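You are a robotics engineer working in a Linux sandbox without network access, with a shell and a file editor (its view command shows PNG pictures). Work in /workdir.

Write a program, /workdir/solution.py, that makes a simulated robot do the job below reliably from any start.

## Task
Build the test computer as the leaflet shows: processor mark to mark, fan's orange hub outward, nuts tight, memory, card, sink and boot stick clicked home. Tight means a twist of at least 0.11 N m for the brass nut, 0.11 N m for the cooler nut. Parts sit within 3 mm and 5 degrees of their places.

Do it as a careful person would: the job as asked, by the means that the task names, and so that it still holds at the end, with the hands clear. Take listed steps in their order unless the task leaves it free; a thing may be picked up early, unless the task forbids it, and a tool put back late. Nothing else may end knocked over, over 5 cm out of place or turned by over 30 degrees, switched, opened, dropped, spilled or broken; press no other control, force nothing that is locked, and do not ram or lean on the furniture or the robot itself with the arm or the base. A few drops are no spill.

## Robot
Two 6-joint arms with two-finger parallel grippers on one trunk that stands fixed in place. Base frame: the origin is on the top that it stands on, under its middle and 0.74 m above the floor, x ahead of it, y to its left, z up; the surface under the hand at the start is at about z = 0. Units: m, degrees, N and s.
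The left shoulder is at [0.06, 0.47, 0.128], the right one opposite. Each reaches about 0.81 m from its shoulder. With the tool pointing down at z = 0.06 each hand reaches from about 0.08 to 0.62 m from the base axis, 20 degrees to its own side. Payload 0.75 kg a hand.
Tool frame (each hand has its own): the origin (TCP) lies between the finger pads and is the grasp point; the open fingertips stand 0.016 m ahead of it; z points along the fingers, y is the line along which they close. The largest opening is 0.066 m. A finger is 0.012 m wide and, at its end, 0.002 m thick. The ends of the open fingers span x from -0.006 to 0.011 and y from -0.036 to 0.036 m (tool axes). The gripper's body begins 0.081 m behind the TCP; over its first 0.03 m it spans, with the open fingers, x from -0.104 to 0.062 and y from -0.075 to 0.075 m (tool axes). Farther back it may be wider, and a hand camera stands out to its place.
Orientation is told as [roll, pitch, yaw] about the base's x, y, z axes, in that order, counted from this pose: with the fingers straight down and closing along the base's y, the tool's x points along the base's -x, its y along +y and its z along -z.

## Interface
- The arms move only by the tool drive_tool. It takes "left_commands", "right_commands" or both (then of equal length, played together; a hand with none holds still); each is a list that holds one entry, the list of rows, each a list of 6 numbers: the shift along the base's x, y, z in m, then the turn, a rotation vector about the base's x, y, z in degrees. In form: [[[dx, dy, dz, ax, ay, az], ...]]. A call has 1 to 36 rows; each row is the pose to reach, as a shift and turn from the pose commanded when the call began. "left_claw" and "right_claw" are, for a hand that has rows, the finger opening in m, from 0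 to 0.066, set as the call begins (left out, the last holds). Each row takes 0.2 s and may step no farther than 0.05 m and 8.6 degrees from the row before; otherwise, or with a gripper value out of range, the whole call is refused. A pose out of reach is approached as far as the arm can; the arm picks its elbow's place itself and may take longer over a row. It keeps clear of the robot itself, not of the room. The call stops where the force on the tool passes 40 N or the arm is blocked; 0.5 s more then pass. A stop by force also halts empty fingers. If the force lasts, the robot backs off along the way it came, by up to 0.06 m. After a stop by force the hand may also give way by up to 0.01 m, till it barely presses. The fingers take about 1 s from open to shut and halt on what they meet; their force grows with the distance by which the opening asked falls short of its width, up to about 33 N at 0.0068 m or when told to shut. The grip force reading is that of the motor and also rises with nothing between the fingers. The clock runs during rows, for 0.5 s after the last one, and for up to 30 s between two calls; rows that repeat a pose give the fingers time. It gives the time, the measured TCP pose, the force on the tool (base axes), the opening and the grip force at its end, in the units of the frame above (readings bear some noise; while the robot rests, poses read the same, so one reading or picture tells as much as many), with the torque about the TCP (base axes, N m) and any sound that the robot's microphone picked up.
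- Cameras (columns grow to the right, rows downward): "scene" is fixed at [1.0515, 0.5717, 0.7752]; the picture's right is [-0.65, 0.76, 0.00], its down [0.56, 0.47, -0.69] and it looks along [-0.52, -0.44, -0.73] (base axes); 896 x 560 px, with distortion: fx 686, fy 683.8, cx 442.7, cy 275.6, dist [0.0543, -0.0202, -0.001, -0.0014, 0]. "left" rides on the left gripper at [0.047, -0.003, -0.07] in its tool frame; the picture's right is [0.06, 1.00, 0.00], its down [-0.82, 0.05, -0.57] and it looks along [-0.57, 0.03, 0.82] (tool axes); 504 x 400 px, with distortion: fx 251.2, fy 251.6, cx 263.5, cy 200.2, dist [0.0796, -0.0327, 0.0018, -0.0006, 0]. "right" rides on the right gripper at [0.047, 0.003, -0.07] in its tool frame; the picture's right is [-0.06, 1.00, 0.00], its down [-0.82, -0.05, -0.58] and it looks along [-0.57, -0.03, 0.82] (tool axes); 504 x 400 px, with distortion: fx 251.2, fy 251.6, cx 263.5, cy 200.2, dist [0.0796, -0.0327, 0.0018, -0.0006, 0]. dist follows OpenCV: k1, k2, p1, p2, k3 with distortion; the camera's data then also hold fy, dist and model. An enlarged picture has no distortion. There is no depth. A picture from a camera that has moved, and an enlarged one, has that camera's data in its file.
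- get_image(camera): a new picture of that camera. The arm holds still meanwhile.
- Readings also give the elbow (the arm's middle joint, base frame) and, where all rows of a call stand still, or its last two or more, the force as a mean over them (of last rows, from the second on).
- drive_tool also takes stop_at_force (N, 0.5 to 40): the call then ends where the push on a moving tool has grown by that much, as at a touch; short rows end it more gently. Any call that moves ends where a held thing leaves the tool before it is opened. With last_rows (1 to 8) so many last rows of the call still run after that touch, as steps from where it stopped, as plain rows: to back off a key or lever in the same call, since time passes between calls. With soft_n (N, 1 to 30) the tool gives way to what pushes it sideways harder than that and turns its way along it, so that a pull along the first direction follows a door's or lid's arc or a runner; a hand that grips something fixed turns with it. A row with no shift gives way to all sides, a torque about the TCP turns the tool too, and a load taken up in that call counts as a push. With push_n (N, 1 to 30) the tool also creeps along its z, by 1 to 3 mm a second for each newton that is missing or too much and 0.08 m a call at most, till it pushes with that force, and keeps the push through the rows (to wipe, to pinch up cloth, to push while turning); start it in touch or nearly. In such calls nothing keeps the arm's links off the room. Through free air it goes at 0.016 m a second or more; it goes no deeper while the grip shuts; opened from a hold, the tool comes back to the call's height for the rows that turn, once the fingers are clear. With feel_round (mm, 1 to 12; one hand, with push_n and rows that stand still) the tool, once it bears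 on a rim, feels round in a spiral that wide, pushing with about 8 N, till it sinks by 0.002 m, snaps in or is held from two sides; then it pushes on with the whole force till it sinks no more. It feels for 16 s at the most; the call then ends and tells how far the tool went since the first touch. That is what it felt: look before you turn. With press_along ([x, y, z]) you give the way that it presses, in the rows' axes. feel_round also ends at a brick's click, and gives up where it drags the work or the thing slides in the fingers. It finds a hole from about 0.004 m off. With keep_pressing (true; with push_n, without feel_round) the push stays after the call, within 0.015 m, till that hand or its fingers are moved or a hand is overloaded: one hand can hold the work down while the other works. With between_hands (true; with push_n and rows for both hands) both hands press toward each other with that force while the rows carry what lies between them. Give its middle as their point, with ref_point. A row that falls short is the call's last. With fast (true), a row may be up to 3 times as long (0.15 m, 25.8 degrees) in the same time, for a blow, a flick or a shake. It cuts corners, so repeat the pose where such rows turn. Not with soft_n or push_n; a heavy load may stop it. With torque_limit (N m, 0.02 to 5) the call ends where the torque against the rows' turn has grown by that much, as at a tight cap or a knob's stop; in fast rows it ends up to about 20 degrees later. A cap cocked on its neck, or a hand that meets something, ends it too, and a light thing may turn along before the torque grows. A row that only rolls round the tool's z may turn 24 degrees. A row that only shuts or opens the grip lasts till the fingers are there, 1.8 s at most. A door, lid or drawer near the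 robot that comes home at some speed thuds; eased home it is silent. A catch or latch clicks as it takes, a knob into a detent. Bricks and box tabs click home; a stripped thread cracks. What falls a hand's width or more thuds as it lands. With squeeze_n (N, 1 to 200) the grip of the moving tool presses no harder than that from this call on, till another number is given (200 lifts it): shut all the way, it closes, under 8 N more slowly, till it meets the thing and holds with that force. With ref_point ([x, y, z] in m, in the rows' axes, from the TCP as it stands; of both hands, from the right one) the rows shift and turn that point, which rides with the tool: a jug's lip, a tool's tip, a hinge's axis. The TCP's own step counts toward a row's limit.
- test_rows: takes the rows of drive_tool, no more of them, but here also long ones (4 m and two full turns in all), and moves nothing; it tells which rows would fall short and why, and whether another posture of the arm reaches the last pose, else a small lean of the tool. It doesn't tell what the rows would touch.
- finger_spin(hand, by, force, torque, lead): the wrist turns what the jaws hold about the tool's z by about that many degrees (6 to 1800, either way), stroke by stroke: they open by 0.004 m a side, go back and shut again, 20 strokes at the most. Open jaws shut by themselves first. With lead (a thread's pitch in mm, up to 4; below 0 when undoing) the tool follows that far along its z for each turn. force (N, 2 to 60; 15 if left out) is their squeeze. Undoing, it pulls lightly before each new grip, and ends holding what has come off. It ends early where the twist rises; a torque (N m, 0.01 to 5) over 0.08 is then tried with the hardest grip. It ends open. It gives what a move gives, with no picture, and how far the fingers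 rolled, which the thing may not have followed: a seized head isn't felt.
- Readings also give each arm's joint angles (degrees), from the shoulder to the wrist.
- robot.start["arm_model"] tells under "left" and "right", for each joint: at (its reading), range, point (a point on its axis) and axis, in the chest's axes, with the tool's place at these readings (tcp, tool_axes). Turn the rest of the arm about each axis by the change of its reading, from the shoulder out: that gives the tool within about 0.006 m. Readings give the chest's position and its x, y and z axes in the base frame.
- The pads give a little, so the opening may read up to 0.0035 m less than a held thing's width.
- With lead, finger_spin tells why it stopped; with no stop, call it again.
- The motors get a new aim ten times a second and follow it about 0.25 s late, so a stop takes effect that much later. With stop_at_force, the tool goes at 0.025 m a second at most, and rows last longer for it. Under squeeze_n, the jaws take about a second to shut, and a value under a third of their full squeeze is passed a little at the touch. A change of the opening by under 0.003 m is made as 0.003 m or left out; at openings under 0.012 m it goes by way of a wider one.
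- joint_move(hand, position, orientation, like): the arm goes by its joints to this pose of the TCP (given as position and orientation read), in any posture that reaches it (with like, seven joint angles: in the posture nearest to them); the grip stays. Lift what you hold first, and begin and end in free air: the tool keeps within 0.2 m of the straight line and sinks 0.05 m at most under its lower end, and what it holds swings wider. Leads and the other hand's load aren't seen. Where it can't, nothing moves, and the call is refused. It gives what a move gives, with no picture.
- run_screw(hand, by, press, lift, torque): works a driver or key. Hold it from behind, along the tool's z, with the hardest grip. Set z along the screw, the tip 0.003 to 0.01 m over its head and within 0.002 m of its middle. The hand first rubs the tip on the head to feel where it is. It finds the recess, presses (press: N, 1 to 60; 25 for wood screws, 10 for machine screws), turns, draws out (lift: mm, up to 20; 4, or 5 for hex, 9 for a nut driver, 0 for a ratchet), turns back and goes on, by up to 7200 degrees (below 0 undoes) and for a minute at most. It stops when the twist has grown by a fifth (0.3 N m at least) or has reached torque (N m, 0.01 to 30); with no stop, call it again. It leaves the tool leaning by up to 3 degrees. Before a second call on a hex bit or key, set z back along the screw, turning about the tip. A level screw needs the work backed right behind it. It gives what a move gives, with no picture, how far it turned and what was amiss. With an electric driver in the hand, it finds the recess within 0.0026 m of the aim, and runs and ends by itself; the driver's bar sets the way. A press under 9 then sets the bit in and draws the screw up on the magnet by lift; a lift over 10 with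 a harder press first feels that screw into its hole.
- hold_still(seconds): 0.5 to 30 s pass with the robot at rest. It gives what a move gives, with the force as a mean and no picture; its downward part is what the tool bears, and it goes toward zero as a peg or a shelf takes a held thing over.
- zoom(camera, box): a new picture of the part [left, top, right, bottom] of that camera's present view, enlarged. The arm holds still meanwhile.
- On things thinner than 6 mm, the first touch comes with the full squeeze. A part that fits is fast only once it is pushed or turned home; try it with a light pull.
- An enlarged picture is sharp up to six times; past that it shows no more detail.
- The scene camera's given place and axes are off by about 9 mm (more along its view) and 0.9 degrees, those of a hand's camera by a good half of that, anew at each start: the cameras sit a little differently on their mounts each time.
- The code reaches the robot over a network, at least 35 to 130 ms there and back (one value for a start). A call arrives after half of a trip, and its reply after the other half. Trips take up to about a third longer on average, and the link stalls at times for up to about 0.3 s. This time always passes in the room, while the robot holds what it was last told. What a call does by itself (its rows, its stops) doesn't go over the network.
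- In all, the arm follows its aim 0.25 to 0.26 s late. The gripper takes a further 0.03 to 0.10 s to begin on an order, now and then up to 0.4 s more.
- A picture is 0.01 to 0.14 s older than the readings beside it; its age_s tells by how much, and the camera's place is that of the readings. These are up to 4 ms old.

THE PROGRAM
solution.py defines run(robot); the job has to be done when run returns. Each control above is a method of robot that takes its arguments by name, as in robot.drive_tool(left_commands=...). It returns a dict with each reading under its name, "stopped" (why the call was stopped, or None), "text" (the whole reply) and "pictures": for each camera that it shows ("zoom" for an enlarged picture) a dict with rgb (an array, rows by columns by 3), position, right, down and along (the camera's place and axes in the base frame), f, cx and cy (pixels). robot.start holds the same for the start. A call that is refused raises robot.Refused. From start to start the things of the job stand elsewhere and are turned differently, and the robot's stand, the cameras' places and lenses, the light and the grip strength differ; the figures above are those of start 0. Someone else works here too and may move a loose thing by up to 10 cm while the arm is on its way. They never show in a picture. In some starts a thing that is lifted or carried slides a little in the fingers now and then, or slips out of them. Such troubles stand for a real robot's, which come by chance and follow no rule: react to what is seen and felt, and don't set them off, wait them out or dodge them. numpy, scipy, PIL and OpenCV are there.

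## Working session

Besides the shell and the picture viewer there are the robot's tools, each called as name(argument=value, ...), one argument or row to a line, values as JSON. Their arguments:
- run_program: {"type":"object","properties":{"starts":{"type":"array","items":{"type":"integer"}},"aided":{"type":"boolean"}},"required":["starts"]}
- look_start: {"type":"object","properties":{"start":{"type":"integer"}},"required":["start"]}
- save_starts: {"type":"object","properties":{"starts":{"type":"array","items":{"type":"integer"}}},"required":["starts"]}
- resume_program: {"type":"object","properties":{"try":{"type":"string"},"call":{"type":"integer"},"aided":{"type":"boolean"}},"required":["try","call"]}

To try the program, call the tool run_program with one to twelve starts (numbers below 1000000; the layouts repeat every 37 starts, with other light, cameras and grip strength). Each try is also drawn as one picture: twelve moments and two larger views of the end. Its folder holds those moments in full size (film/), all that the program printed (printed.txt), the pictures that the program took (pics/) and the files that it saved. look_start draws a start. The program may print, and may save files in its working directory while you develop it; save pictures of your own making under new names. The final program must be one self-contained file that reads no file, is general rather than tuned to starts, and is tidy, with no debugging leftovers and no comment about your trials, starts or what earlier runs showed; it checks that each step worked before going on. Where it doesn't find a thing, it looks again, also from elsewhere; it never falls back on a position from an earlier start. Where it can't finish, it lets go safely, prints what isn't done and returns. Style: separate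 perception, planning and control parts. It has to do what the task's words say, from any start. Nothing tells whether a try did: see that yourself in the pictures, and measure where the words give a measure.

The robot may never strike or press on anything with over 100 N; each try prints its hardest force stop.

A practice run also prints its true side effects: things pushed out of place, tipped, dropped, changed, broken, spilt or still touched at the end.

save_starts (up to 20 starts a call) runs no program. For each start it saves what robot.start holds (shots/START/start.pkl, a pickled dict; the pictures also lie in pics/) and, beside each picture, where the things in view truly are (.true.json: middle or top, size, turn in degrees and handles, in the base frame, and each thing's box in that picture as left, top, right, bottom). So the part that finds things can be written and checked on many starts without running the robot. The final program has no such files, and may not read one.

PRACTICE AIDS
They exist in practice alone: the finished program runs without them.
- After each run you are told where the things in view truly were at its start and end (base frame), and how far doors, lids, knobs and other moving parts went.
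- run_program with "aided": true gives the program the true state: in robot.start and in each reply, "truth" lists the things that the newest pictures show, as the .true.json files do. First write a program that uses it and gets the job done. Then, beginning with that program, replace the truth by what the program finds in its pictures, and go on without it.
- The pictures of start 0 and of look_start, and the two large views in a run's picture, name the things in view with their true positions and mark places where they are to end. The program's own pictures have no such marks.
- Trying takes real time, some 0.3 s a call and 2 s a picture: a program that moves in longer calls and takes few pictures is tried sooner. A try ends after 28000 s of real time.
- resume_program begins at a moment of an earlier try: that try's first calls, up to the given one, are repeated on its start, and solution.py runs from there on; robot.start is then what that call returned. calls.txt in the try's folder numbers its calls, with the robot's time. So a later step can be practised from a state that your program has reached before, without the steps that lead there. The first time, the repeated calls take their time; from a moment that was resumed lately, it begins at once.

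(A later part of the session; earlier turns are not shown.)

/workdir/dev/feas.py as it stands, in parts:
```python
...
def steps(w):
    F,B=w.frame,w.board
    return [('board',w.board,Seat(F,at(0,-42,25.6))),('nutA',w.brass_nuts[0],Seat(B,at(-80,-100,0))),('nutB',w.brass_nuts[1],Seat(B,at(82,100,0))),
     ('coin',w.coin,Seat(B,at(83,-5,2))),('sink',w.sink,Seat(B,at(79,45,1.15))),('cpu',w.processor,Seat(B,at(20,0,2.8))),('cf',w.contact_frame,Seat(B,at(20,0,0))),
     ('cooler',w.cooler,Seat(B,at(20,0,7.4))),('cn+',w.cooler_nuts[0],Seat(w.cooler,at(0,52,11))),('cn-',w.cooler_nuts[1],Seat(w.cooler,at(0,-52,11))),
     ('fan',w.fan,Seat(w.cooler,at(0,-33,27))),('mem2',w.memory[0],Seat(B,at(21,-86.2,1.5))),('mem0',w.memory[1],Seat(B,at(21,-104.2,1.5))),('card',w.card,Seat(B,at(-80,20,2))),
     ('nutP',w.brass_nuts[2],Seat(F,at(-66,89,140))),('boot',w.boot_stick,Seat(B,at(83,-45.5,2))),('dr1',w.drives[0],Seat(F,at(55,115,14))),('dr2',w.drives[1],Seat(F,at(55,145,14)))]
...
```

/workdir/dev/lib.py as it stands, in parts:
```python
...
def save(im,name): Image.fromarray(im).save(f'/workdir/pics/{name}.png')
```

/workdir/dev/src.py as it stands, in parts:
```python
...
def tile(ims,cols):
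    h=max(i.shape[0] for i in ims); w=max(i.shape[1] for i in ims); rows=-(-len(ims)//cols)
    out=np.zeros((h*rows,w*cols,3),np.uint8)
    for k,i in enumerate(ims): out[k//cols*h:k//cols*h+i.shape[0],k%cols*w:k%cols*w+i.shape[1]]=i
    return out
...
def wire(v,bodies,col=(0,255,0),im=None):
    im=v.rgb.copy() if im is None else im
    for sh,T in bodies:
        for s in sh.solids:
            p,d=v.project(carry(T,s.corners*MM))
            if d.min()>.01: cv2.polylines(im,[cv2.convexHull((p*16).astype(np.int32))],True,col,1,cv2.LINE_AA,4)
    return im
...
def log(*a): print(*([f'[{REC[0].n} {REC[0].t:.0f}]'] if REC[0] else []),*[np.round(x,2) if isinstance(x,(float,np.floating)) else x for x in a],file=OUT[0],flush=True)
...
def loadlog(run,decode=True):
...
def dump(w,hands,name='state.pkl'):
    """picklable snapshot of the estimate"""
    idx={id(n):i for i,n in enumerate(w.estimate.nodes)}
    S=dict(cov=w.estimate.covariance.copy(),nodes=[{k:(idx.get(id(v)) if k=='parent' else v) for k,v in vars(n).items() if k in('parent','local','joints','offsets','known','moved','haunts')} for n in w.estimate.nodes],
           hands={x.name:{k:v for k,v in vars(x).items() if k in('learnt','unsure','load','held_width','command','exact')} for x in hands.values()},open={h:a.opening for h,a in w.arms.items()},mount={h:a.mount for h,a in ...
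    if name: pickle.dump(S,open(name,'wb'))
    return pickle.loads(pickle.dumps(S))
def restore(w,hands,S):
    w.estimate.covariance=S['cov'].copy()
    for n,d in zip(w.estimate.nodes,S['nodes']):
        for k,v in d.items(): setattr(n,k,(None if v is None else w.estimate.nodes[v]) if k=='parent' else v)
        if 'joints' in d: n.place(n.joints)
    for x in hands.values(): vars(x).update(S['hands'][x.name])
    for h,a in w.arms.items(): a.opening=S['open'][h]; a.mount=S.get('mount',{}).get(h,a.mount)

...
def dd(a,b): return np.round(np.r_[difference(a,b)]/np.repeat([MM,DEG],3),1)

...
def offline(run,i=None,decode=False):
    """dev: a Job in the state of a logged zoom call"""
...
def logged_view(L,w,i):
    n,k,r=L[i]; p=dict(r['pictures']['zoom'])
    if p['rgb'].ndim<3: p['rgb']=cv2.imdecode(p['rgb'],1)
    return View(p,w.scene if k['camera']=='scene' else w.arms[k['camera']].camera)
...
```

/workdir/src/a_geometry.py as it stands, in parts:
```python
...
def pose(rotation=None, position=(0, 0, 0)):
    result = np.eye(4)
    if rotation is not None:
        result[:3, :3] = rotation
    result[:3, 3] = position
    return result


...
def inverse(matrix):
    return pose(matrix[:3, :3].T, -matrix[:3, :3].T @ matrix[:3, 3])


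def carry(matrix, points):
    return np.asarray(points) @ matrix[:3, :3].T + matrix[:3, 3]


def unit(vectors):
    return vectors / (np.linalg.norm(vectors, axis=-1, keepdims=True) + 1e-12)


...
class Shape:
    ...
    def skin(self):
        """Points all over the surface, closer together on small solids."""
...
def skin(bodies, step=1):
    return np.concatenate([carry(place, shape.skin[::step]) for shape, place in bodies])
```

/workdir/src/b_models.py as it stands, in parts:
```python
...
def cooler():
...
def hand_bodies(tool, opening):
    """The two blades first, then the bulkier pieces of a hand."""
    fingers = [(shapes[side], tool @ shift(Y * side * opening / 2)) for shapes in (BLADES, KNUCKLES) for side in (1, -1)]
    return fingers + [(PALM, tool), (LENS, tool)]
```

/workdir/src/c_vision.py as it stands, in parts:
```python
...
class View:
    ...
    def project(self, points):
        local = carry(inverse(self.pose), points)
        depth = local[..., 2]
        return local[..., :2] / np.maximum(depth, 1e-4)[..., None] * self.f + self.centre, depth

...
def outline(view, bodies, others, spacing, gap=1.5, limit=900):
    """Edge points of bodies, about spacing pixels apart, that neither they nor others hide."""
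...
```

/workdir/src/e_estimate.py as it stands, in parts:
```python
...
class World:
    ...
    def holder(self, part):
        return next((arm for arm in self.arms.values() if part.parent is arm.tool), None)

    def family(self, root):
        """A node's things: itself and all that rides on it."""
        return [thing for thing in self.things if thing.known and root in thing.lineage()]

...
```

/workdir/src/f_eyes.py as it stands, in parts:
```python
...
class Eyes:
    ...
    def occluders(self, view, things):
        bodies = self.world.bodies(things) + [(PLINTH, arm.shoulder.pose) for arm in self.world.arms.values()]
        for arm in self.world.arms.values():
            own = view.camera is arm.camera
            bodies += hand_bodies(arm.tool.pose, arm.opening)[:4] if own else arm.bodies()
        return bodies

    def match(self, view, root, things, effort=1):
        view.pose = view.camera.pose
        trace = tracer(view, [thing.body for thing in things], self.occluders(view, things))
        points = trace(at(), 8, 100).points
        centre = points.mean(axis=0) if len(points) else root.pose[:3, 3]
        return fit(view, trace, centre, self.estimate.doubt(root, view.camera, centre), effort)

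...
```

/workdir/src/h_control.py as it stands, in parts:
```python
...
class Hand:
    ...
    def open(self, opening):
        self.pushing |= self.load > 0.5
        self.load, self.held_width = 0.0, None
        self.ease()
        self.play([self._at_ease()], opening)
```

View /workdir/pics/t.png

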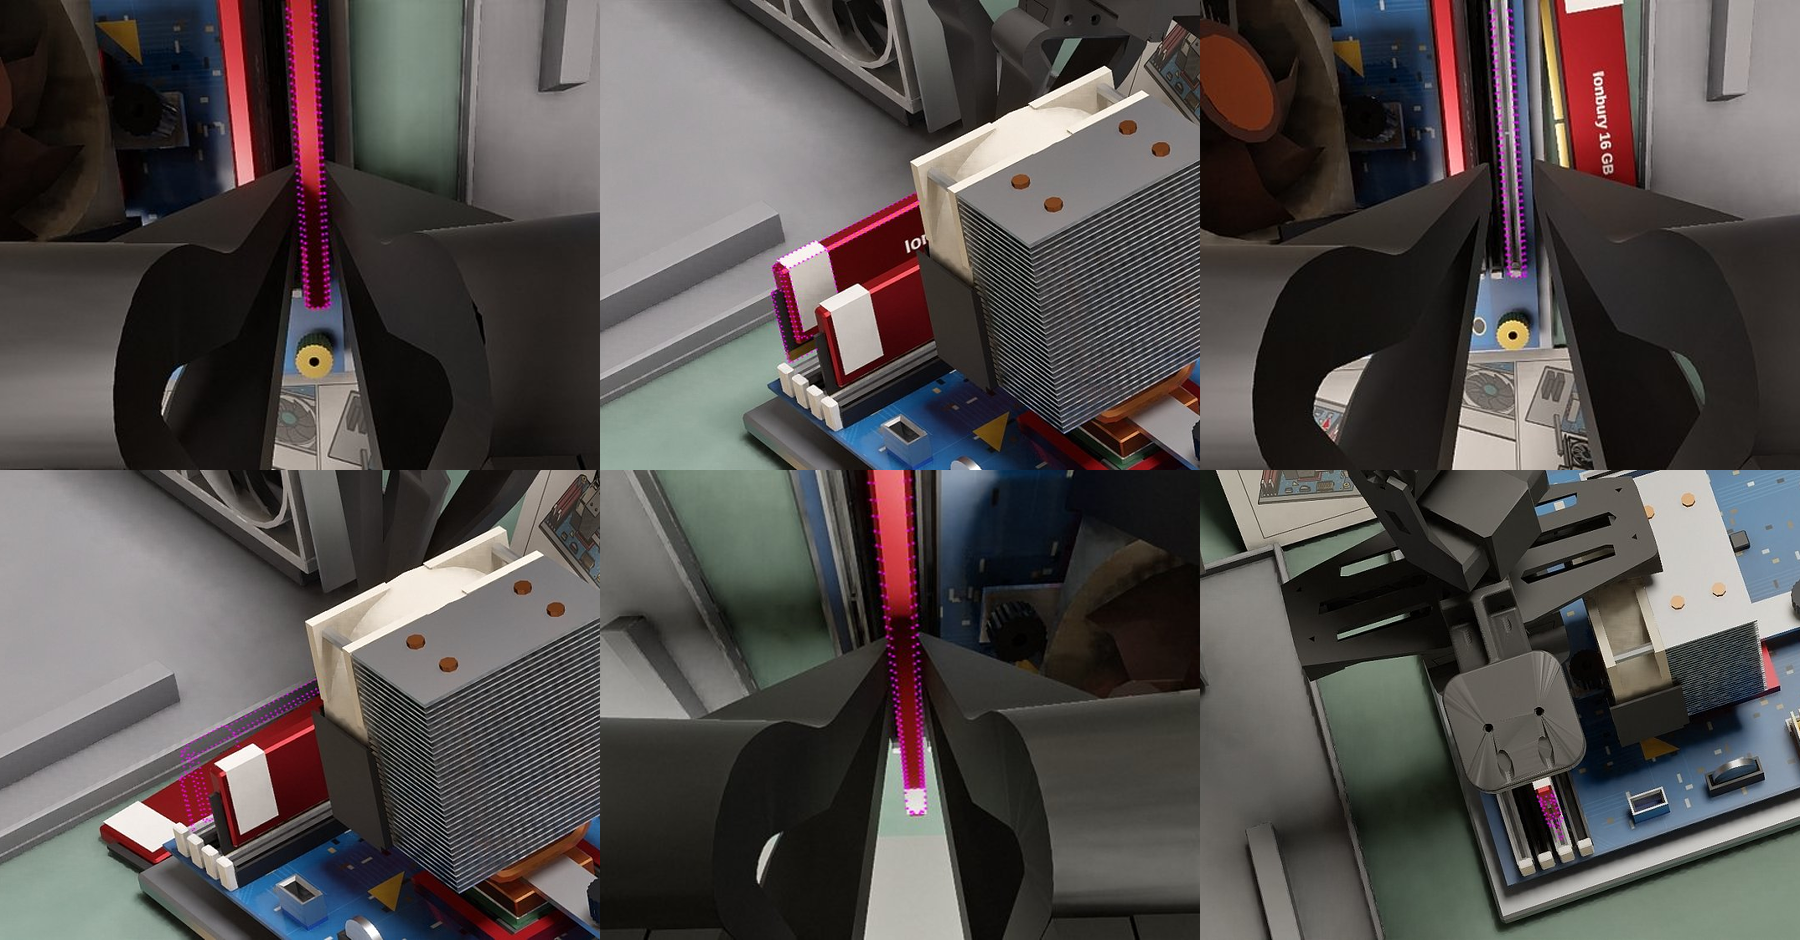

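```bash
cd /workdir; sed -n 178,221p src/b_models.py; sed -n 1,215p src/g_planning.py
```

```text
def drive():
    labels = [box((-28, 28), about(4.85 * side, 0.03), (38.7, 89), PALE) for side in (1, -1)]
    return Shape([bevelled((-35.1, 35.1), (-4.85, 4.85), (0, 100), TEAL, 0.6)] + labels)


def blade(side):
    """The slim end of a finger in the tool's axes, with the hand shut."""
    corners = [[-1.3, 0, 15.3], [8.4, 0, 15.3], [-1.3, 1.9, 15.3], [8.4, 1.9, 15.3],
               [-14.3, 3.5, -20], [15.4, 3.5, -20], [-14.3, 17.4, -20], [15.4, 17.4, -20]]
    return Shape([Solid(np.array(corners) * [1, side, 1], BLACK, False)])


def knuckle(side):
    sections = ((-20, (-14.3, 16), (3.5, 17.4)), (-41, (-22, 24), (5.5, 27)), (-54, (-27, 27), (7, 28)),
                (-81, (-22, 22), (7, 30)))
    solids = [box(xs, side * np.array(ys), (z,), None).corners for z, xs, ys in sections]
    return Shape([Solid(np.concatenate(part), BLACK, False) for part in (solids[:2], solids[1:])])


FINGER_EDGES = np.array([[[8.44, 1.83, 15.2], [18.35, 24.06, -35]], [[-27.06, 7.03, -55], [-1.32, -0.11, 15.2]],
                         [[-1.32, -0.11, 15.2], [8.44, -0.11, 15.2]]]) * MM
BLADES = {side: blade(side) for side in (1, -1)}
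KNUCKLES = {side: knuckle(side) for side in (1, -1)}
PALM = Shape([box((-21, 21), (-75, 75), (-107, -81), BLACK, False), box((-30, 29), (-26, 26), (-205, -81), BLACK, False),
              box((-106, -58), (-22, 22), (-130, -88), BLACK, False), box((-60, -25), (-12, 12), (-135, -95), BLACK, False)])
LENS = Shape([box((37, 62), (-13, 13), (-92, -68), BLACK, False)])
LINKS = (Shape([box((-25, 25), (-45, 45), (-30, 310), BLACK, False), box((-25, 85), (-45, 45), (270, 325), BLACK, False)]),
         Shape([box((-22, 22), (-32, 32), (-25, 320), BLACK, False)]))
PLINTH = Shape([rod((0, 0), 112, (-128, -108), BLACK, exact=False), rod((0, 0), 65, (-108, 20), BLACK, exact=False)])
BEHIND_LEAFLET = Shape([Solid(np.array([(x, y, z) for x, z in ((-151, 0), (-271, 285), (-420, 285), (-420, 0))
                                        for y in (-213, 213)], float), WHITE, False)])
PAD = np.array([3.3, 0, 11.3]) * MM
TIP = np.array([[-1.3, 0, 15.3], [8.4, 0, 15.3]]) * MM
NARROWEST, WIDEST = 0.0122, 0.066


def opened(width, margin):
    return float(np.clip(width + 2 * margin, NARROWEST, WIDEST))


def hand_bodies(tool, opening):
    """The two blades first, then the bulkier pieces of a hand."""
    fingers = [(shapes[side], tool @ shift(Y * side * opening / 2)) for shapes in (BLADES, KNUCKLES) for side in (1, -1)]
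    return fingers + [(PALM, tool), (LENS, tool)]
# ======================================================================================
# Planning: which hand takes a part how, and by which way the arm goes
# ======================================================================================

USABLE_STRETCH = 0.597
TAKING, LEAVING = 3 * MM, 2.5 * MM
BOARD_SPOTS = ((-54, 25, 0), (-54, -5, 0), (-54, 55, 0), (-54, 80, 0), (60, 12, 0), (-10, -66, 0), (-15, 60, 0))
PEDESTALS = ((5, 101.8, 31), (-12, 101.8, 31), (22, 101.8, 31))
PULLS = np.array([[-30, -21, 0], [-31, 17, 0]]) * MM
PLATE_SPOTS = ((-25, 125, 12), (-70, 135, 12), (-20, 105, 12))


class Trouble(Exception):
    """A step didn't work out."""


class NoRoute(Trouble):
    """No grasp brings a part from where it is to its seat."""


def posture_cost(arm, tools):
    """How awkward tool poses are for an arm; infinite where it can't take them."""
    joints, stretch = arm.joints_for(tools)
    cost = 0.09 / np.maximum(FULL_STRETCH + 0.005 - stretch, 0.001) + 0.5 * (joints[..., 3] / (90 * DEG)) ** 2
    cost += (np.maximum(38 * DEG - joints[..., 4], 0) / (12 * DEG)) ** 2 + 0.3 * (joints[..., 5] / (150 * DEG)) ** 4
    return np.where((stretch < USABLE_STRETCH) & ((joints > JOINT_LOW) & (joints < JOINT_HIGH)).all(axis=-1), cost, np.inf)


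def lean_cost(tools):
    """Hands and cameras that look straight down work best."""
    sight = 0.82 * tools[..., 2, 2] - 0.57 * tools[..., 2, 0]
    lean, slant = (np.arccos(np.clip(-cosine, -1, 1)) for cosine in (tools[..., 2, 2], sight))
    return (lean / (30 * DEG)) ** 2 + 0.5 * (slant / (60 * DEG)) ** 2


def closeness_cost(bodies, obstacles, least, ample):
    free = gap(skin(bodies), obstacles, ample)
    if free < max(0.5 * least - 1.2 * MM, -0.2 * MM):
        return np.inf
    return 2 * ((ample - free) / (ample - least)) ** 2 + 2 * max(least - free, 0) / MM


def hand_cost(tool, opening, obstacles):
    """How cramped a hand is among obstacles; infinite where it touches one."""
    bodies = hand_bodies(tool, opening)
    cost = closeness_cost(bodies[2:], obstacles, 2 * MM, 12 * MM)
    return cost if cost == np.inf else cost + 0.5 * closeness_cost(bodies[:2], obstacles, 0.3 * MM, 2.5 * MM)


def link_cost(arm, tool, obstacles):
    """How close an arm's links come to the obstacles other than the first, which is the table."""
    return closeness_cost(list(zip(LINKS, arm.links_at(arm.joints_for(tool)[0]))), obstacles[1:], 10 * MM, 30 * MM)


@dataclass
class Stance:
    """An arm with a grasp on a part that stands at a place."""
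    arm: Arm
    grasp: np.ndarray
    width: float
    place: np.ndarray
    cost: float

    @property
    def tool(self):
        return self.place @ self.grasp


def roomy_opening(world, part, stance, tools=None):
    """A comfortable opening for fingers in a stance, or as near to it as the things round them allow."""
    obstacles = world.obstacles([part]) + [(part.shape, stance.place)]
    for margin in np.array([7, 5.5, 4]) * MM:
        opening = opened(stance.width, margin + 2.5 * MM)
        hands = [body for tool in ([stance.tool] if tools is None else tools)
                 for height in (0, 0.012) for body in hand_bodies(raised(height)(tool), opening)]
        if gap(skin(hands), obstacles, MM) > 0.15 * MM:
            return opened(stance.width, margin)
    return opened(stance.width, TAKING)


def pivot_cost(kind, places, tools):
    """How hard a part's weight tries to swing it about the line between the pads."""
    lever = places[..., :3, :3] @ kind.middle + places[..., :3, 3] - tools[..., :3, :3] @ PAD - tools[..., :3, 3]
    return (kind.weight * (np.cross(lever, Z) * tools[..., :3, 1]).sum(axis=-1) / 0.03) ** 2


class Access:
    """What each of some grasps costs one arm, at the best of some places of the part and through moves from there."""

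    def __init__(self, arm, kind, grasps, places, moves, obstacles, margin):
        self.arm, self.kind, self.grasps, self.places = arm, kind, grasps, np.array(places)
        self.obstacles, self.margin, self.known = obstacles, margin, {}
        self.tools = np.array([[move(place) @ grasps.tools for move in moves] for place in places])
        self.rough = posture_cost(arm, self.tools).max(axis=1) + lean_cost(self.tools[:, 0])
        self.rough += pivot_cost(kind, self.places[:, None], self.tools[:, 0]) + grasps.costs / 2

    @property
    def least(self):
        return self.rough.min(axis=0)

    def only(self, place):
        result = copy(self)
        result.places, result.tools, result.rough = (each[[place]] for each in (self.places, self.tools, self.rough))
        return result

    def crowding(self, place, index):
        tools = self.tools[place, :, index]
        key = fingerprint(tools[0])
            opening = opened(self.grasps.widths[index], self.margin)
            cost = 0.0 if self.grasps.free(index, self.kind.shape) else np.inf
            for tool in tools:
                cost = cost if cost == np.inf else max(cost, hand_cost(tool, opening, self.obstacles))
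            if cost < np.inf:
                shut = hand_bodies(tools[0], self.grasps.widths[index])[:2]
                cost = max(cost, 0.5 * closeness_cost(shut, self.obstacles, 0.3 * MM, 2.5 * MM))
                cost += link_cost(self.arm, tools[0], self.obstacles)
            self.known[key] = cost

    def stance(self, index):
        best, cost = 0, np.inf
        for place in np.argsort(self.rough[:, index]):
            if self.rough[place, index] >= cost:
                break
            total = self.rough[place, index] + self.crowding(place, index)
            if total < cost:
                best, cost = place, total
        return Stance(self.arm, self.grasps.tools[index], self.grasps.widths[index], self.places[best], cost)


class Anyhow:
    """Stands in for an Access where an arm only holds a part for a while, so that its grasp has to suit no place."""

    def __init__(self, arm, kind, obstacles):
        self.arm, self.kind, self.grasps, self.obstacles = arm, kind, kind.grasps, obstacles
        self.least = kind.grasps.costs / 2

    def stance(self, index):
        cost = self.least[index] if self.grasps.free(index, self.kind.shape) else np.inf
        return Stance(self.arm, self.grasps.tools[index], self.grasps.widths[index], None, cost)


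@dataclass
class Route:
    """A part's way to its seat: stances for taking and leaving it in turn. Hands may meet in the air."""
    stances: list
    extra: float = 0.0
    in_air: bool = False

    @property
    def cost(self):
        return sum(stance.cost for stance in self.stances) + self.extra


NO_ROUTE = Route([], 60.0)


def cheaper(*routes):
    return min(routes, key=lambda route: route.cost)


def direct_route(take, leave, best):
    """One grasp that serves at both ends, if that beats the best route so far."""
    first = take.least
    bounds = first + leave.least
    for index in np.argsort(bounds):
        if bounds[index] >= best.cost * (0.92 if best.stances else 1):
            break
        end = leave.stance(index)
        if end.cost + first[index] < best.cost:
            best = cheaper(best, Route([take.stance(index), end]))
    return best


def set_down_route(take, drop, lift, leave, best, extra=3.0):
    """The part is set down at one of the places that drop and lift share, and taken anew."""
    second = (lift.rough + leave.least).min(axis=1)
    bounds = (take.least + drop.rough).min(axis=1) + second + extra
    for place in np.argsort(bounds)[:30]:
        if bounds[place] >= 0.85 * best.cost:
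            break
        there = direct_route(take, drop.only(place), Route([], best.cost - second[place] - extra))
        if there.stances:
            onward = direct_route(lift.only(place), leave, Route([], best.cost - there.cost - extra))
            if onward.stances:
                best = Route(there.stances + onward.stances, extra)
    return best


def backed(tool, distance):
    return tool @ shift(-Z * distance)


def clash_cost(shape, giving, taking):
    """How close two hands come to each other as one takes a part over and the other draws back."""
    cost = 0.0
    for backs in ((0, 0), (0, 0.018), (0.018, 0), (0, 0.04), (0.04, 0)):
        first, second = (hand_bodies(backed(stance.grasp, back), opened(stance.width, margin))
                         for stance, back, margin in zip((giving, taking), backs, (LEAVING, TAKING)))
        if gap(skin(first + second, 2), [(shape, at())], MM) < MM:
            return np.inf
        cost = max(cost, closeness_cost(first[2:], second, 7 * MM, 20 * MM) + closeness_cost(first[:2], second, 3 * MM, 10 * MM))
        if cost == np.inf:
            break
    return cost


def meeting(world, kind, giving, taking, obstacles):
    """Stances of the two hands at the best place in the air for passing a part."""
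    across = unit(giving.grasp[:3, 2] - taking.grasp[:3, 2])
    middle = (giving.grasp[:3, 3] + taking.grasp[:3, 3]) / 2
    ahead = -Y * giving.arm.side
    lined = Rotation.align_vectors([ahead], [across])[0].as_matrix()
    turns = [rot(Z * yaw * DEG) @ rot(X * tip * DEG) @ rot(ahead * roll * DEG) @ lined
```

```bash
cd /workdir; grep -h -A1 -E '===== 1[12]' runs/016_*/log.txt | grep ROUTE | sed -e 's/  */ /g' | cut -c1-130 | head -24; cat > /tmp/f.py <<'EOF'
from src import *
L=loadlog('016_start154',False)
for i in (1084,1111):
    L,J,w=offline(L,i); arm=w.arms['right']; part=next(p for p in w.memory if w.holder(p)); seat=J.steps[11].seat
    tool=seat.pose@inverse(part.local)
    print(i,'tool in part',dd(at(),inverse(part.local)),'lean',np.degrees(np.arccos(-tool[2,2])))
    for nm,b in zip('blade blade kn kn palm lens'.split(),hand_bodies(tool,0.0066)): print(nm,round(gap(skin([b]),[w.fan.body],.03)/MM,1),round(gap(skin([b]),[w.cooler.body],.03)/MM,1),end='; ')
    print()
L,J,w=offline(L,1111); arm=w.arms['right']; v=logged_view(L,w,1111)
im=wire(v,hand_bodies(arm.tool.pose,arm.opening)); im=wire(v,[w.fan.body],(255,0,255),im)
save(cv2.resize(im,None,fx=1.4,fy=1.4),'t')
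EOF
./py /tmp/f.py
```

```text
1084 tool in part [  1.   -0.   37.3  -0.3 172.8   0.3] lean 7.203364523036499
blade 20.6 16.1; blade 30.0 28.9; kn 8.3 7.6; kn 30.0 30.0; palm 3.6 4.2; lens 28.8 25.6; 
1111 tool in part [  3.2   0.   36.6  -0.3 172.    0.8] lean 8.020009285373408
blade 20.7 16.1; blade 30.0 28.7; kn 8.7 7.6; kn 30.0 30.0; palm 2.6 3.5; lens 29.2 26.0; 
```

View /workdir/pics/t.png

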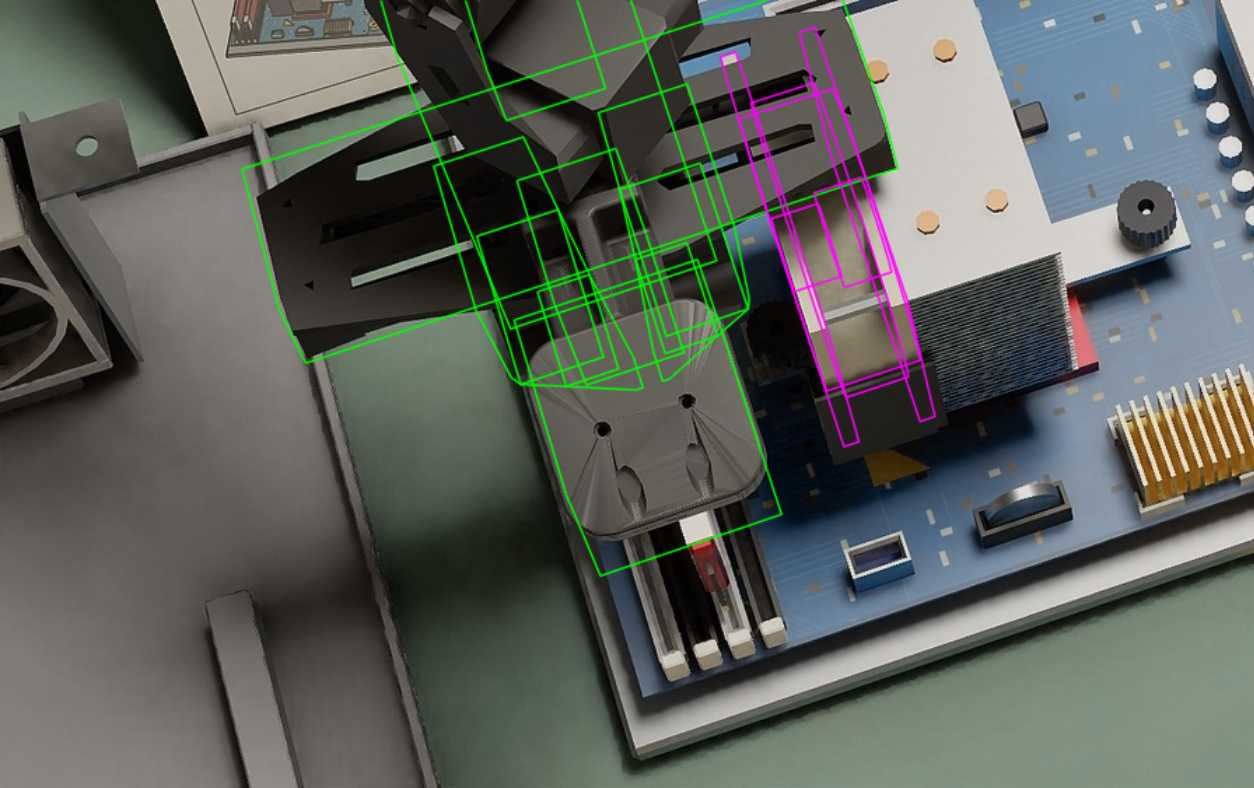

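```bash
cd /workdir; f(){ grep -v -E 'crept|guess|travel' | sed -e 's/  */ /g; s/np.True_/T/g' | cut -c1-135; }; tail -22 runs/016_start154/log.txt | f; awk '/===== 11/,0' runs/016_start154/log.txt | f | grep -E 'ROUTE|STUCK|TROUBLE|enter' | cut -c1-90 | tr '\n' ';' | cut -c1-1500; cat > /tmp/f.py <<'EOF'
from src import *
L=loadlog('016_start154',False)
i=max(i for i,x in enumerate(L) if x[2].get('snap'))
L,J,w=offline(L,i); arm=w.arms['right']; part=next(p for p in w.memory if w.holder(p)); seat=J.steps[11].seat
tool=seat.pose@inverse(part.local)
print(i,'tool in part',dd(at(),inverse(part.local)))
for nm,b in zip('blade blade kn kn palm lens'.split(),hand_bodies(tool,0.0066)): print(nm,round(gap(skin([b]),[w.fan.body],.03)/MM,1),end='; ')
EOF
./py /tmp/f.py; echo; for d in 149 150 152 153 158 164 166 155; do awk '/===== 11/,/===== 13/' runs/016_start$d/log.txt | f | grep -E 'passed|lower|heard' | awk '/passed/{printf "\n%s P %s %s %s:", "'$d'",$4,$5,$6; n=0} /lower/{ s=$0; sub(/.*\] [0-9.]+ \[ ?/,"",s); split(s,a," "); printf " (%s %s)",a[2],a[3]} /heard/{printf " SNAP"}'; done
```

```text
memory stick: the memory stick doesn't go into its place
[1526 2288] TROUBLE Trouble("the memory stick doesn't go into its place") 
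[1528 2290] ROUTE memory stick [('r', 0, 10), ('r', 5, 9)] False
[1530 2291] #450 right main board: ok s=0.62 n=143 z=0.4 [ 0.1 -0.2 -0.2] [-0. 0. 0.]
[1530 2291] #451 right memory stick: ok s=0.67 n=332 z=0.5 [0. 0. 0.] [-0.1 -0.3 -0. ]
[1531 2291] #452 scene main board: ok s=0.69 n=260 z=0.3 [-0.1 0.1 0. ] [0. 0. 0.]
[1531 2291] #453 scene memory stick: ok s=0.73 n=95 z=0.4 [ 0.1 0.1 -0.1] [0.1 0. 0. ]
[1531 2291] sight [1 1 1 1] [ 1. -1.3 16.8 -0.1 -0.3 0. ]
[1533 2293] #454 right main board: ok s=0.63 n=145 z=0.2 [-0.1 -0.1 -0. ] [-0. -0. -0.]
[1533 2293] #455 right memory stick: ok s=0.65 n=329 z=0.3 [0. 0. 0.1] [-0.1 0.1 -0. ]
[1534 2293] #456 scene main board: ok s=0.74 n=238 z=0.4 [0.1 0.1 0. ] [ 0. -0. -0.]
[1534 2293] #457 scene memory stick: ok s=0.71 n=88 z=0.5 [-0. -0.1 -0. ] [ 0. 0. -0.]
[1534 2293] sight [1 1 1 1] [ 0.1 -0.1 7.6 -0.6 0.3 -0.1]
[1537 2297] enter 0 1.05
[1538 2298] lower -0.5 2 [0. 0.] 0.0 [ 2.1 1.2 5.4 0.3 -0.8 -0. ] [6.36 5.16 7.38]
[1539 2298] lower 3.87 3 [1.3 0.02] 1.0 [ 1.5 0.8 5. 0.4 -0.6 -0.2] [3.74 4.38 3.69]
[1540 2299] lower 3.52 3 [-1.3 -0.02] 1.0 [-0.3 0. 5.2 0.2 -0.2 -0.3] [-3.19 -3.99 4.71]
[1541 2300] lower 3.69 3 [-1.3 -0.02] 2.5 [-1.4 -0. 5. 0.1 -0. -0.5] [-3.4 -5.99 4.91]
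[1542 2301] lower 3.54 3 [-0.02 1.3 ] 1.0 [-0.3 1.1 5.1 0.4 -0.2 -0. ] [-5.6 -4.98 4.52]
[1542 2301] TIME UP
time up
[1542 2301] RSS 454 cpu 307.05
[1045 1854] ROUTE memory stick [('l', 9, 60), ('l', 1, 58), ('r', 2, 58), ('r', 3, 7)] Tru;[1086 1913] enter 0 0.51;[1107 1931] STUCK [0.8 0.4 2.1 0.5 0.5 0.2];[1112 1934] enter 0 0.46;[1129 1949] enter 1 0.46;[1147 1965] enter 2 0.5;[1169 1984] enter 3 0.5;[1190 2003] enter 4 0.24;[1205 2015] TROUBLE Trouble("the memory stick doesn't go into its place") ;[1207 2018] ROUTE memory stick [('r', 0, 9), ('r', 4, 8)] False;[1214 2021] enter 0 0.36;[1234 2039] enter 1 0.55;[1253 2056] enter 2 0.31;[1275 2075] enter 3 1.44;[1297 2094] enter 4 1.22;[1314 2108] TROUBLE Trouble("the memory stick doesn't go into its place") ;[1316 2110] ROUTE memory stick [('r', 0, 8), ('r', 5, 9)] False;[1325 2117] enter 0 0.85;[1345 2134] enter 1 0.36;[1366 2152] enter 2 0.92;[1387 2169] enter 3 1.22;[1406 2184] enter 4 0.48;[1422 2199] TROUBLE Trouble("the memory stick doesn't go into its place") ;[1424 2202] ROUTE memory stick [('r', 0, 10), ('r', 5, 9)] False;[1433 2208] enter 0 1.7;[1452 2224] enter 1 0.57;[1471 2241] enter 2 0.71;[1491 2258] enter 3 0.69;[1512 2276] enter 4 0.56;[1526 2288] TROUBLE Trouble("the memory stick doesn't go into its place") ;[1528 2290] ROUTE memory stick [('r', 0, 10), ('r', 5, 9)] False;[1537 2297] enter 0 1.05;
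1534 tool in part [  3.4  -0.1  36.2  -0.2 171.    0.2]
blade 20.6; blade 30.0; kn 8.2; kn 30.0; palm 1.5; lens 28.7; 

149 P [-0.1 0.1 -0.9: (0.1 0.1) (0.1 0.1) SNAP
149 P [ 1.5 0.1: (-0.4 0.7) (-0.4 0.4) SNAP
150 P [-1.8 -0.2 -0.2: (-1.2 0.5) (-1.3 0.4)
150 P stopped (right hand)::
150 P stops so far:: SNAP
150 P [-2.6 -0.2 0.8: (-1. 1.3) (-0.5 1.2) (-0.7 1.) (-0.2 1.2) (-0.9 1.) (-0.9 1.) SNAP
152 P [ 0.6 0.: (1.2 3.2) (1.1 0.5) (1.1 0.2) SNAP
152 P [ 0.2 -0.2: (-0. -0.2) (-0. -0.3)
152 P stopped (right hand)::
152 P stops so far:: SNAP
153 P [-0.4 0.1 -1.6: (0.1 -1.1) (-0.2 -0.8) SNAP
153 P [-1.4 -0.1 -0.2: (0. 0.4) (0.1 -1.)
153 P stopped (right hand)::
153 P stops so far:: SNAP
158 P [ 1. -0.6: (0.6 -0.1) (0.7 -0.)
158 P stopped (right hand)::
158 P stops so far:: SNAP
158 P [-0.4 -0. 0.1: (0.6 0.1) (0.4 0.2) SNAP
164 P [ 0.6 0.3: (-0.1 0.7) (-0.1 0.7) SNAP
164 P [-0.1 0.3 -0.4: (-0.2 1.5) (-0.1 1.4) (0.1 1.3) (0.2 1.2) (0. 1.2) (0.1 1.2) SNAP
166 P [ 0.2 -0.2: (0.2 0.5) (0.2 0.5) SNAP
166 P [-0.1 -0.2 -0.3: (-0.4 0.7) (-0.3 0.6) SNAP
155 P [-1.8 -0. -1.: (0.1 1.8) (0.1 1.8) (-0.3 1.5) (0.1 1.5) (0.2 1.5) (0. 1.4) SNAP
155 P [-0.3 -0. 0.1: (0.5 2.) (0.7 1.9) (0.2 1.8) (0.6 1.8) (0.6 1.9) (0.4 1.9) (0.4 1.8)
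```

```bash
cd /workdir; cat > /tmp/f.py <<'EOF'
from src import *
import re
for d in (149,150,152,153,158,164,166,155):
    run=f'016_start{d}'; L=loadlog(run,False); step=None; last=None
    for l in open(f'runs/{run}/log.txt'):
        m=re.match(r'\[(\d+) \d+\] (.*)',l)
        if not m: continue
        if m[2].startswith('====='): step=m[2].split()[1]
        if m[2].startswith('sight'): last=int(m[1])
        if step in('11','12') and m[2].startswith('enter 0'):
            L,J,w=offline(L,last); part=next(p for p in w.memory if w.holder(p)); seat=J.steps[int(step)].seat
            tool=seat.pose@inverse(part.local)
            print(d,step,dd(at(),inverse(part.local))[[0,2]],'lean',np.round(np.degrees(np.arcsin(tool[0,2]))),'x',np.round(tool[0,0]),[round(gap(skin([b]),[w.fan.body],.03)/MM,1) for b in hand_bodies(tool,0.0066)[2:5]])
L=loadlog('016_start155',False)
for i in range(1149,1156):
    n,k,r=L[i]; print(i,n,k.get('right_claw'),r.get('right_position'),r.get('right_orientation'),r.get('right_force'),r.get('right_opening'))
EOF
./py /tmp/f.py | sed 's/np.float64//g'
```

```text
149 11 [-56.   38.4] lean 17.0 x 1.0 [30.0, (7.1), (12.2)]
149 12 [-58.4  45.2] lean 15.0 x 1.0 [30.0, (23.8), (17.7)]
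150 11 [-58.1  40.2] lean 31.0 x 1.0 [30.0, (16.0), 30.0]
150 12 [-56.8  41.9] lean 24.0 x 1.0 [30.0, (26.7), (28.2)]
152 11 [-57.   43.1] lean 13.0 x 1.0 [30.0, (8.6), (14.6)]
152 12 [36.1 43.5] lean -14.0 x -1.0 [(25.7), 30.0, (13.6)]
153 11 [-55.9  35.2] lean 16.0 x 1.0 [30.0, (8.6), (14.6)]
153 12 [35.  43.6] lean -14.0 x -1.0 [(25.6), 30.0, (13.6)]
158 11 [-59.1  41.4] lean 30.0 x 1.0 [30.0, (15.2), 30.0]
158 12 [-57.6  42.4] lean 23.0 x 1.0 [30.0, (25.4), (28.4)]
164 11 [-57.1  35.9] lean 17.0 x 1.0 [30.0, (8.6), (14.1)]
164 12 [-57.5  41.3] lean 17.0 x 1.0 [30.0, (24.9), (18.6)]
166 11 [-57.5  42. ] lean 16.0 x 1.0 [30.0, (8.4), (16.2)]
166 12 [57.8 42.1] lean -9.0 x -1.0 [(24.4), 30.0, (13.5)]
155 11 [ 1.7 38.3] lean 7.0 x -1.0 [(8.7), 30.0, (4.8)]
155 12 [-36.5  41.3] lean 24.0 x 1.0 [30.0, (25.5), (11.4)]
1149 joint_move None [0.4508, -0.1304, 0.073] [5.5, 26.7, -175.0] [-3.0, -4.2, 37.5] 0.0055
1150 joint_move None [0.4509, -0.1304, 0.0731] [5.5, 26.7, -175.0] [-3.5, -5.3, 39.7] 0.0055
1151 joint_move None [0.4506, -0.1296, 0.0727] [5.5, 26.7, -174.9] [2.7, 3.5, -0.1] 0.0055
1152 drive_tool 0.0126 [0.4514, -0.1308, 0.0733] [5.6, 26.8, -174.9] [2.3, 2.4, -1.2] 0.0125
1153 drive_tool None [0.4514, -0.1311, 0.102] [5.6, 27.1, -175.1] [-0.4, 0.7, -3.6] 0.0125
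1154 zoom None None None None None
1155 zoom None None None None None
```

```bash
cd /workdir; cat > /tmp/f.py <<'EOF'
from src import *
c=[]
for d in (150,158,164,166,153,152,149):
    L=loadlog(f'016_start{d}',False); L,J,w=offline(L)
    for i,(n,k,r) in enumerate(L):
        if n!='zoom' or not r.get('snap'): continue
        restore(w,J.skills.hands,r['snap']); p=r['pictures']['zoom']; cam=w.scene if k['camera']=='scene' else w.arms[k['camera']].camera
        for a in w.arms.values():
            if a.name==k['camera']: continue
            T=a.tool.pose; pts=carry(inverse(cam.pose),carry(T,np.array([[0,-60,-81],[0,60,-81],[0,0,-30]])*MM))
            px=pts[:,:2]/pts[:,2:]*p['f']+[p['cx'],p['cy']]; size=np.array([p['cx'],p['cy']])*0+([896,560] if k['camera']=='scene' else [504,396])
            if (pts[:,2]>.03).all() and (px>0).all() and (px<size).all():
                e=carry(inverse(T),cam.pose[:3,3])-[0,0,-.081]; u=unit(e)
                c.append((d,i,a.name,np.round(u,2),round(p['f']/np.linalg.norm(e)/1000,1),round(a.opening/MM)))
pickle.dump(c,open('/tmp/c.pkl','wb'))
for key in (lambda x:-abs(x[3][0])+.5*abs(x[3][2])-.05*x[4],lambda x:-abs(x[3][1])+.5*abs(x[3][2])-.05*x[4]):
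    for x in sorted(c,key=key)[:5]: print(x)
EOF
./py /tmp/f.py | sed 's/np.float64//g'
```

```text
(149, 68, 'right', array([ 0.76,  0.63, -0.17]), (1.4), 20)
(149, 9, 'left', array([-0.87,  0.29, -0.4 ]), (1.1), 66)
(149, 46, 'left', array([-0.86,  0.29, -0.41]), (1.1), 66)
(153, 74, 'right', array([ 0.65, -0.74, -0.18]), (2.4), 44)
(153, 57, 'right', array([0.62, 0.78, 0.05]), (1.7), 21)
(164, 376, 'right', array([-0.09,  0.98,  0.15]), (1.2), 13)
(164, 377, 'right', array([-0.09,  0.98,  0.15]), (1.2), 13)
(166, 67, 'right', array([-0.52,  0.85, -0.12]), (2.4), 44)
(166, 71, 'right', array([-0.52,  0.84, -0.12]), (2.4), 44)
(153, 57, 'right', array([0.62, 0.78, 0.05]), (1.7), 21)
```

```bash
cd /workdir; cat > /tmp/f.py <<'EOF'
from src import *
ims=[]
for d,i in((153,57),(166,67),(149,68),(164,376)):
    L,J,w=offline(f'016_start{d}',i); v=logged_view(L,w,i); a=w.arms['right']
    s=3; c=v.project(carry(a.tool.pose,np.array([0,0,-.06])))[0]; r=int(.125*v.f/np.linalg.norm(a.tool.pose[:3,3]-v.pose[:3,3]))
    k=330/r; M=np.array([[k,0,330-k*c[0]],[0,k,300-k*c[1]]])
    im=cv2.warpAffine(v.rgb,M,(660,560),flags=cv2.INTER_CUBIC); im=(255*(im/255)**.55).astype(np.uint8)
    v.f*=k; v.centre=v.centre*k+M[:,2]
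    ims.append(wire(v,hand_bodies(a.tool.pose,a.opening),im=im))
save(tile(ims,2),'t')
EOF
./py /tmp/f.py
```

```text
(no output)
```

View /workdir/pics/t.png

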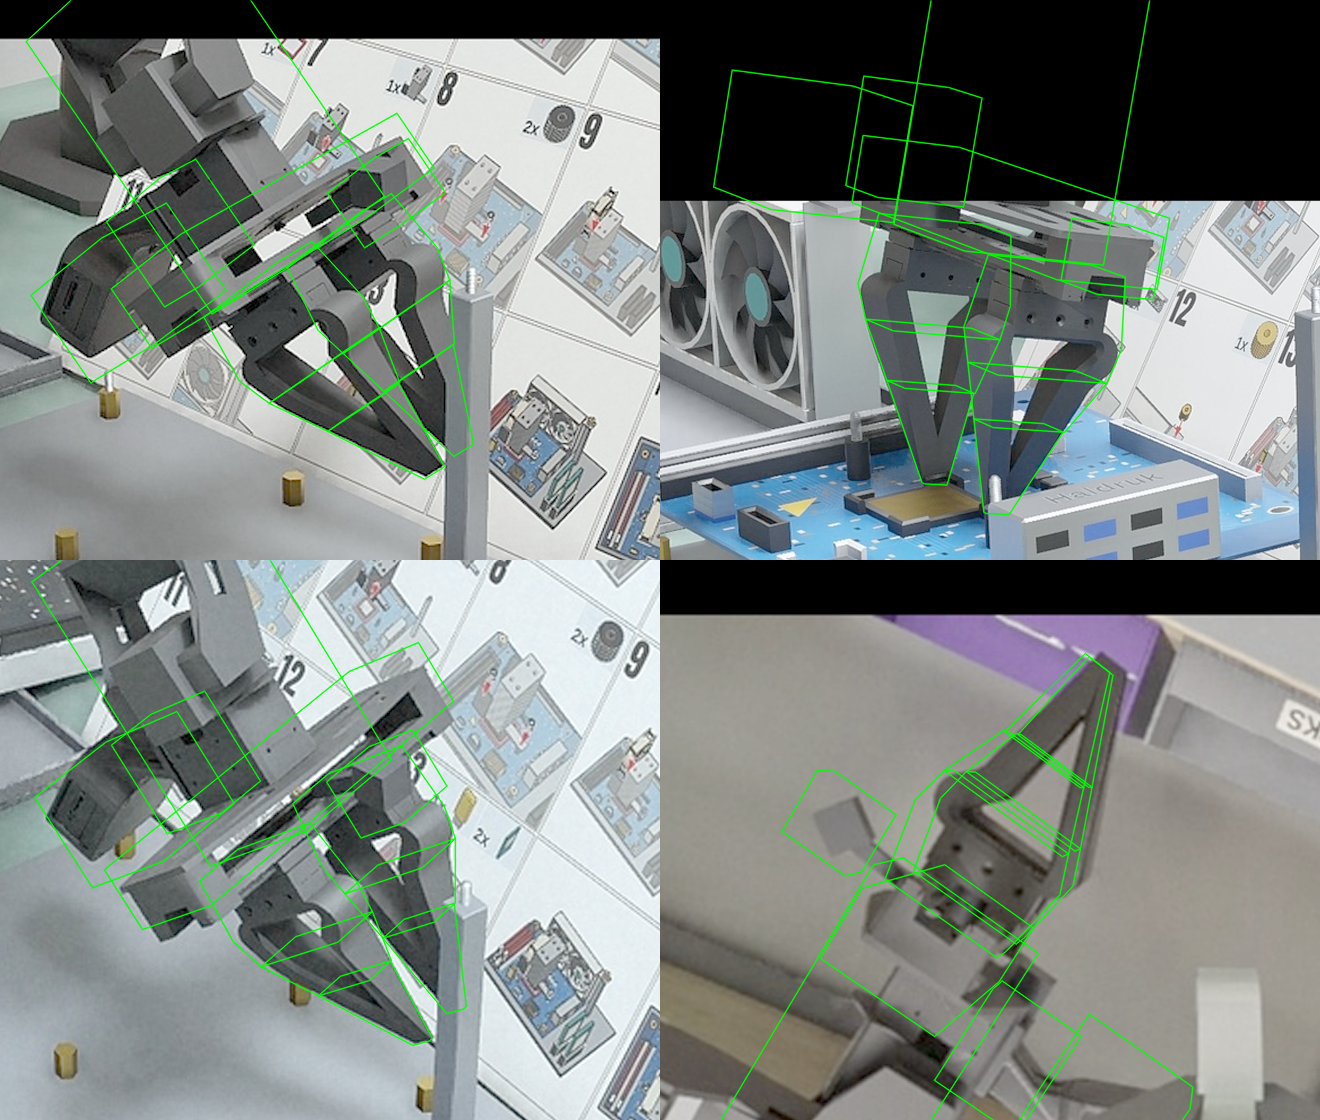

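```bash
cd /workdir; cat > /tmp/f.py <<'EOF'
from src import *
L,J,w=offline('016_start155',1129); ims=[]
for i in(1129,1130):
    L,J,w=offline(L,1130); v=logged_view(L,w,i); part=next(p for p in w.memory if w.holder(p))
    on=[t for t in w.family(w.board)]
    k=2.2 if i==1129 else 2.2; c=np.array([260,150]) if i==1129 else np.array([330,330]); M=np.array([[k,0,380-k*c[0]],[0,k,380-k*c[1]]])
    oc=J.eyes.occluders(v,on); o=outline(v,[t.body for t in on],oc,4,limit=5000); o2=outline(v,[part.body],J.eyes.occluders(v,[part]),4)
    im=cv2.warpAffine(v.rgb,M,(760,760),flags=cv2.INTER_CUBIC); im=(255*(im/255)**.6).astype(np.uint8)
    for oo,col in((o,(0,255,0)),(o2,(255,0,255))):
        for p in v.project(oo.points)[0]*k+M[:,2]: cv2.circle(im,(int(p[0]),int(p[1])),1,col,-1)
    ims.append(im); print(v.pose[:3,3],dd(J.steps[12].seat.pose,part.pose))
save(tile(ims,2),'t')
EOF
./py /tmp/f.py
```

```text
[-0.04 -0.12  0.16] [ 2.6 -0.   9.6  0.  -0.1 -0.3]
[0.51 0.86 0.85] [ 2.6 -0.   9.6  0.  -0.1 -0.3]
```

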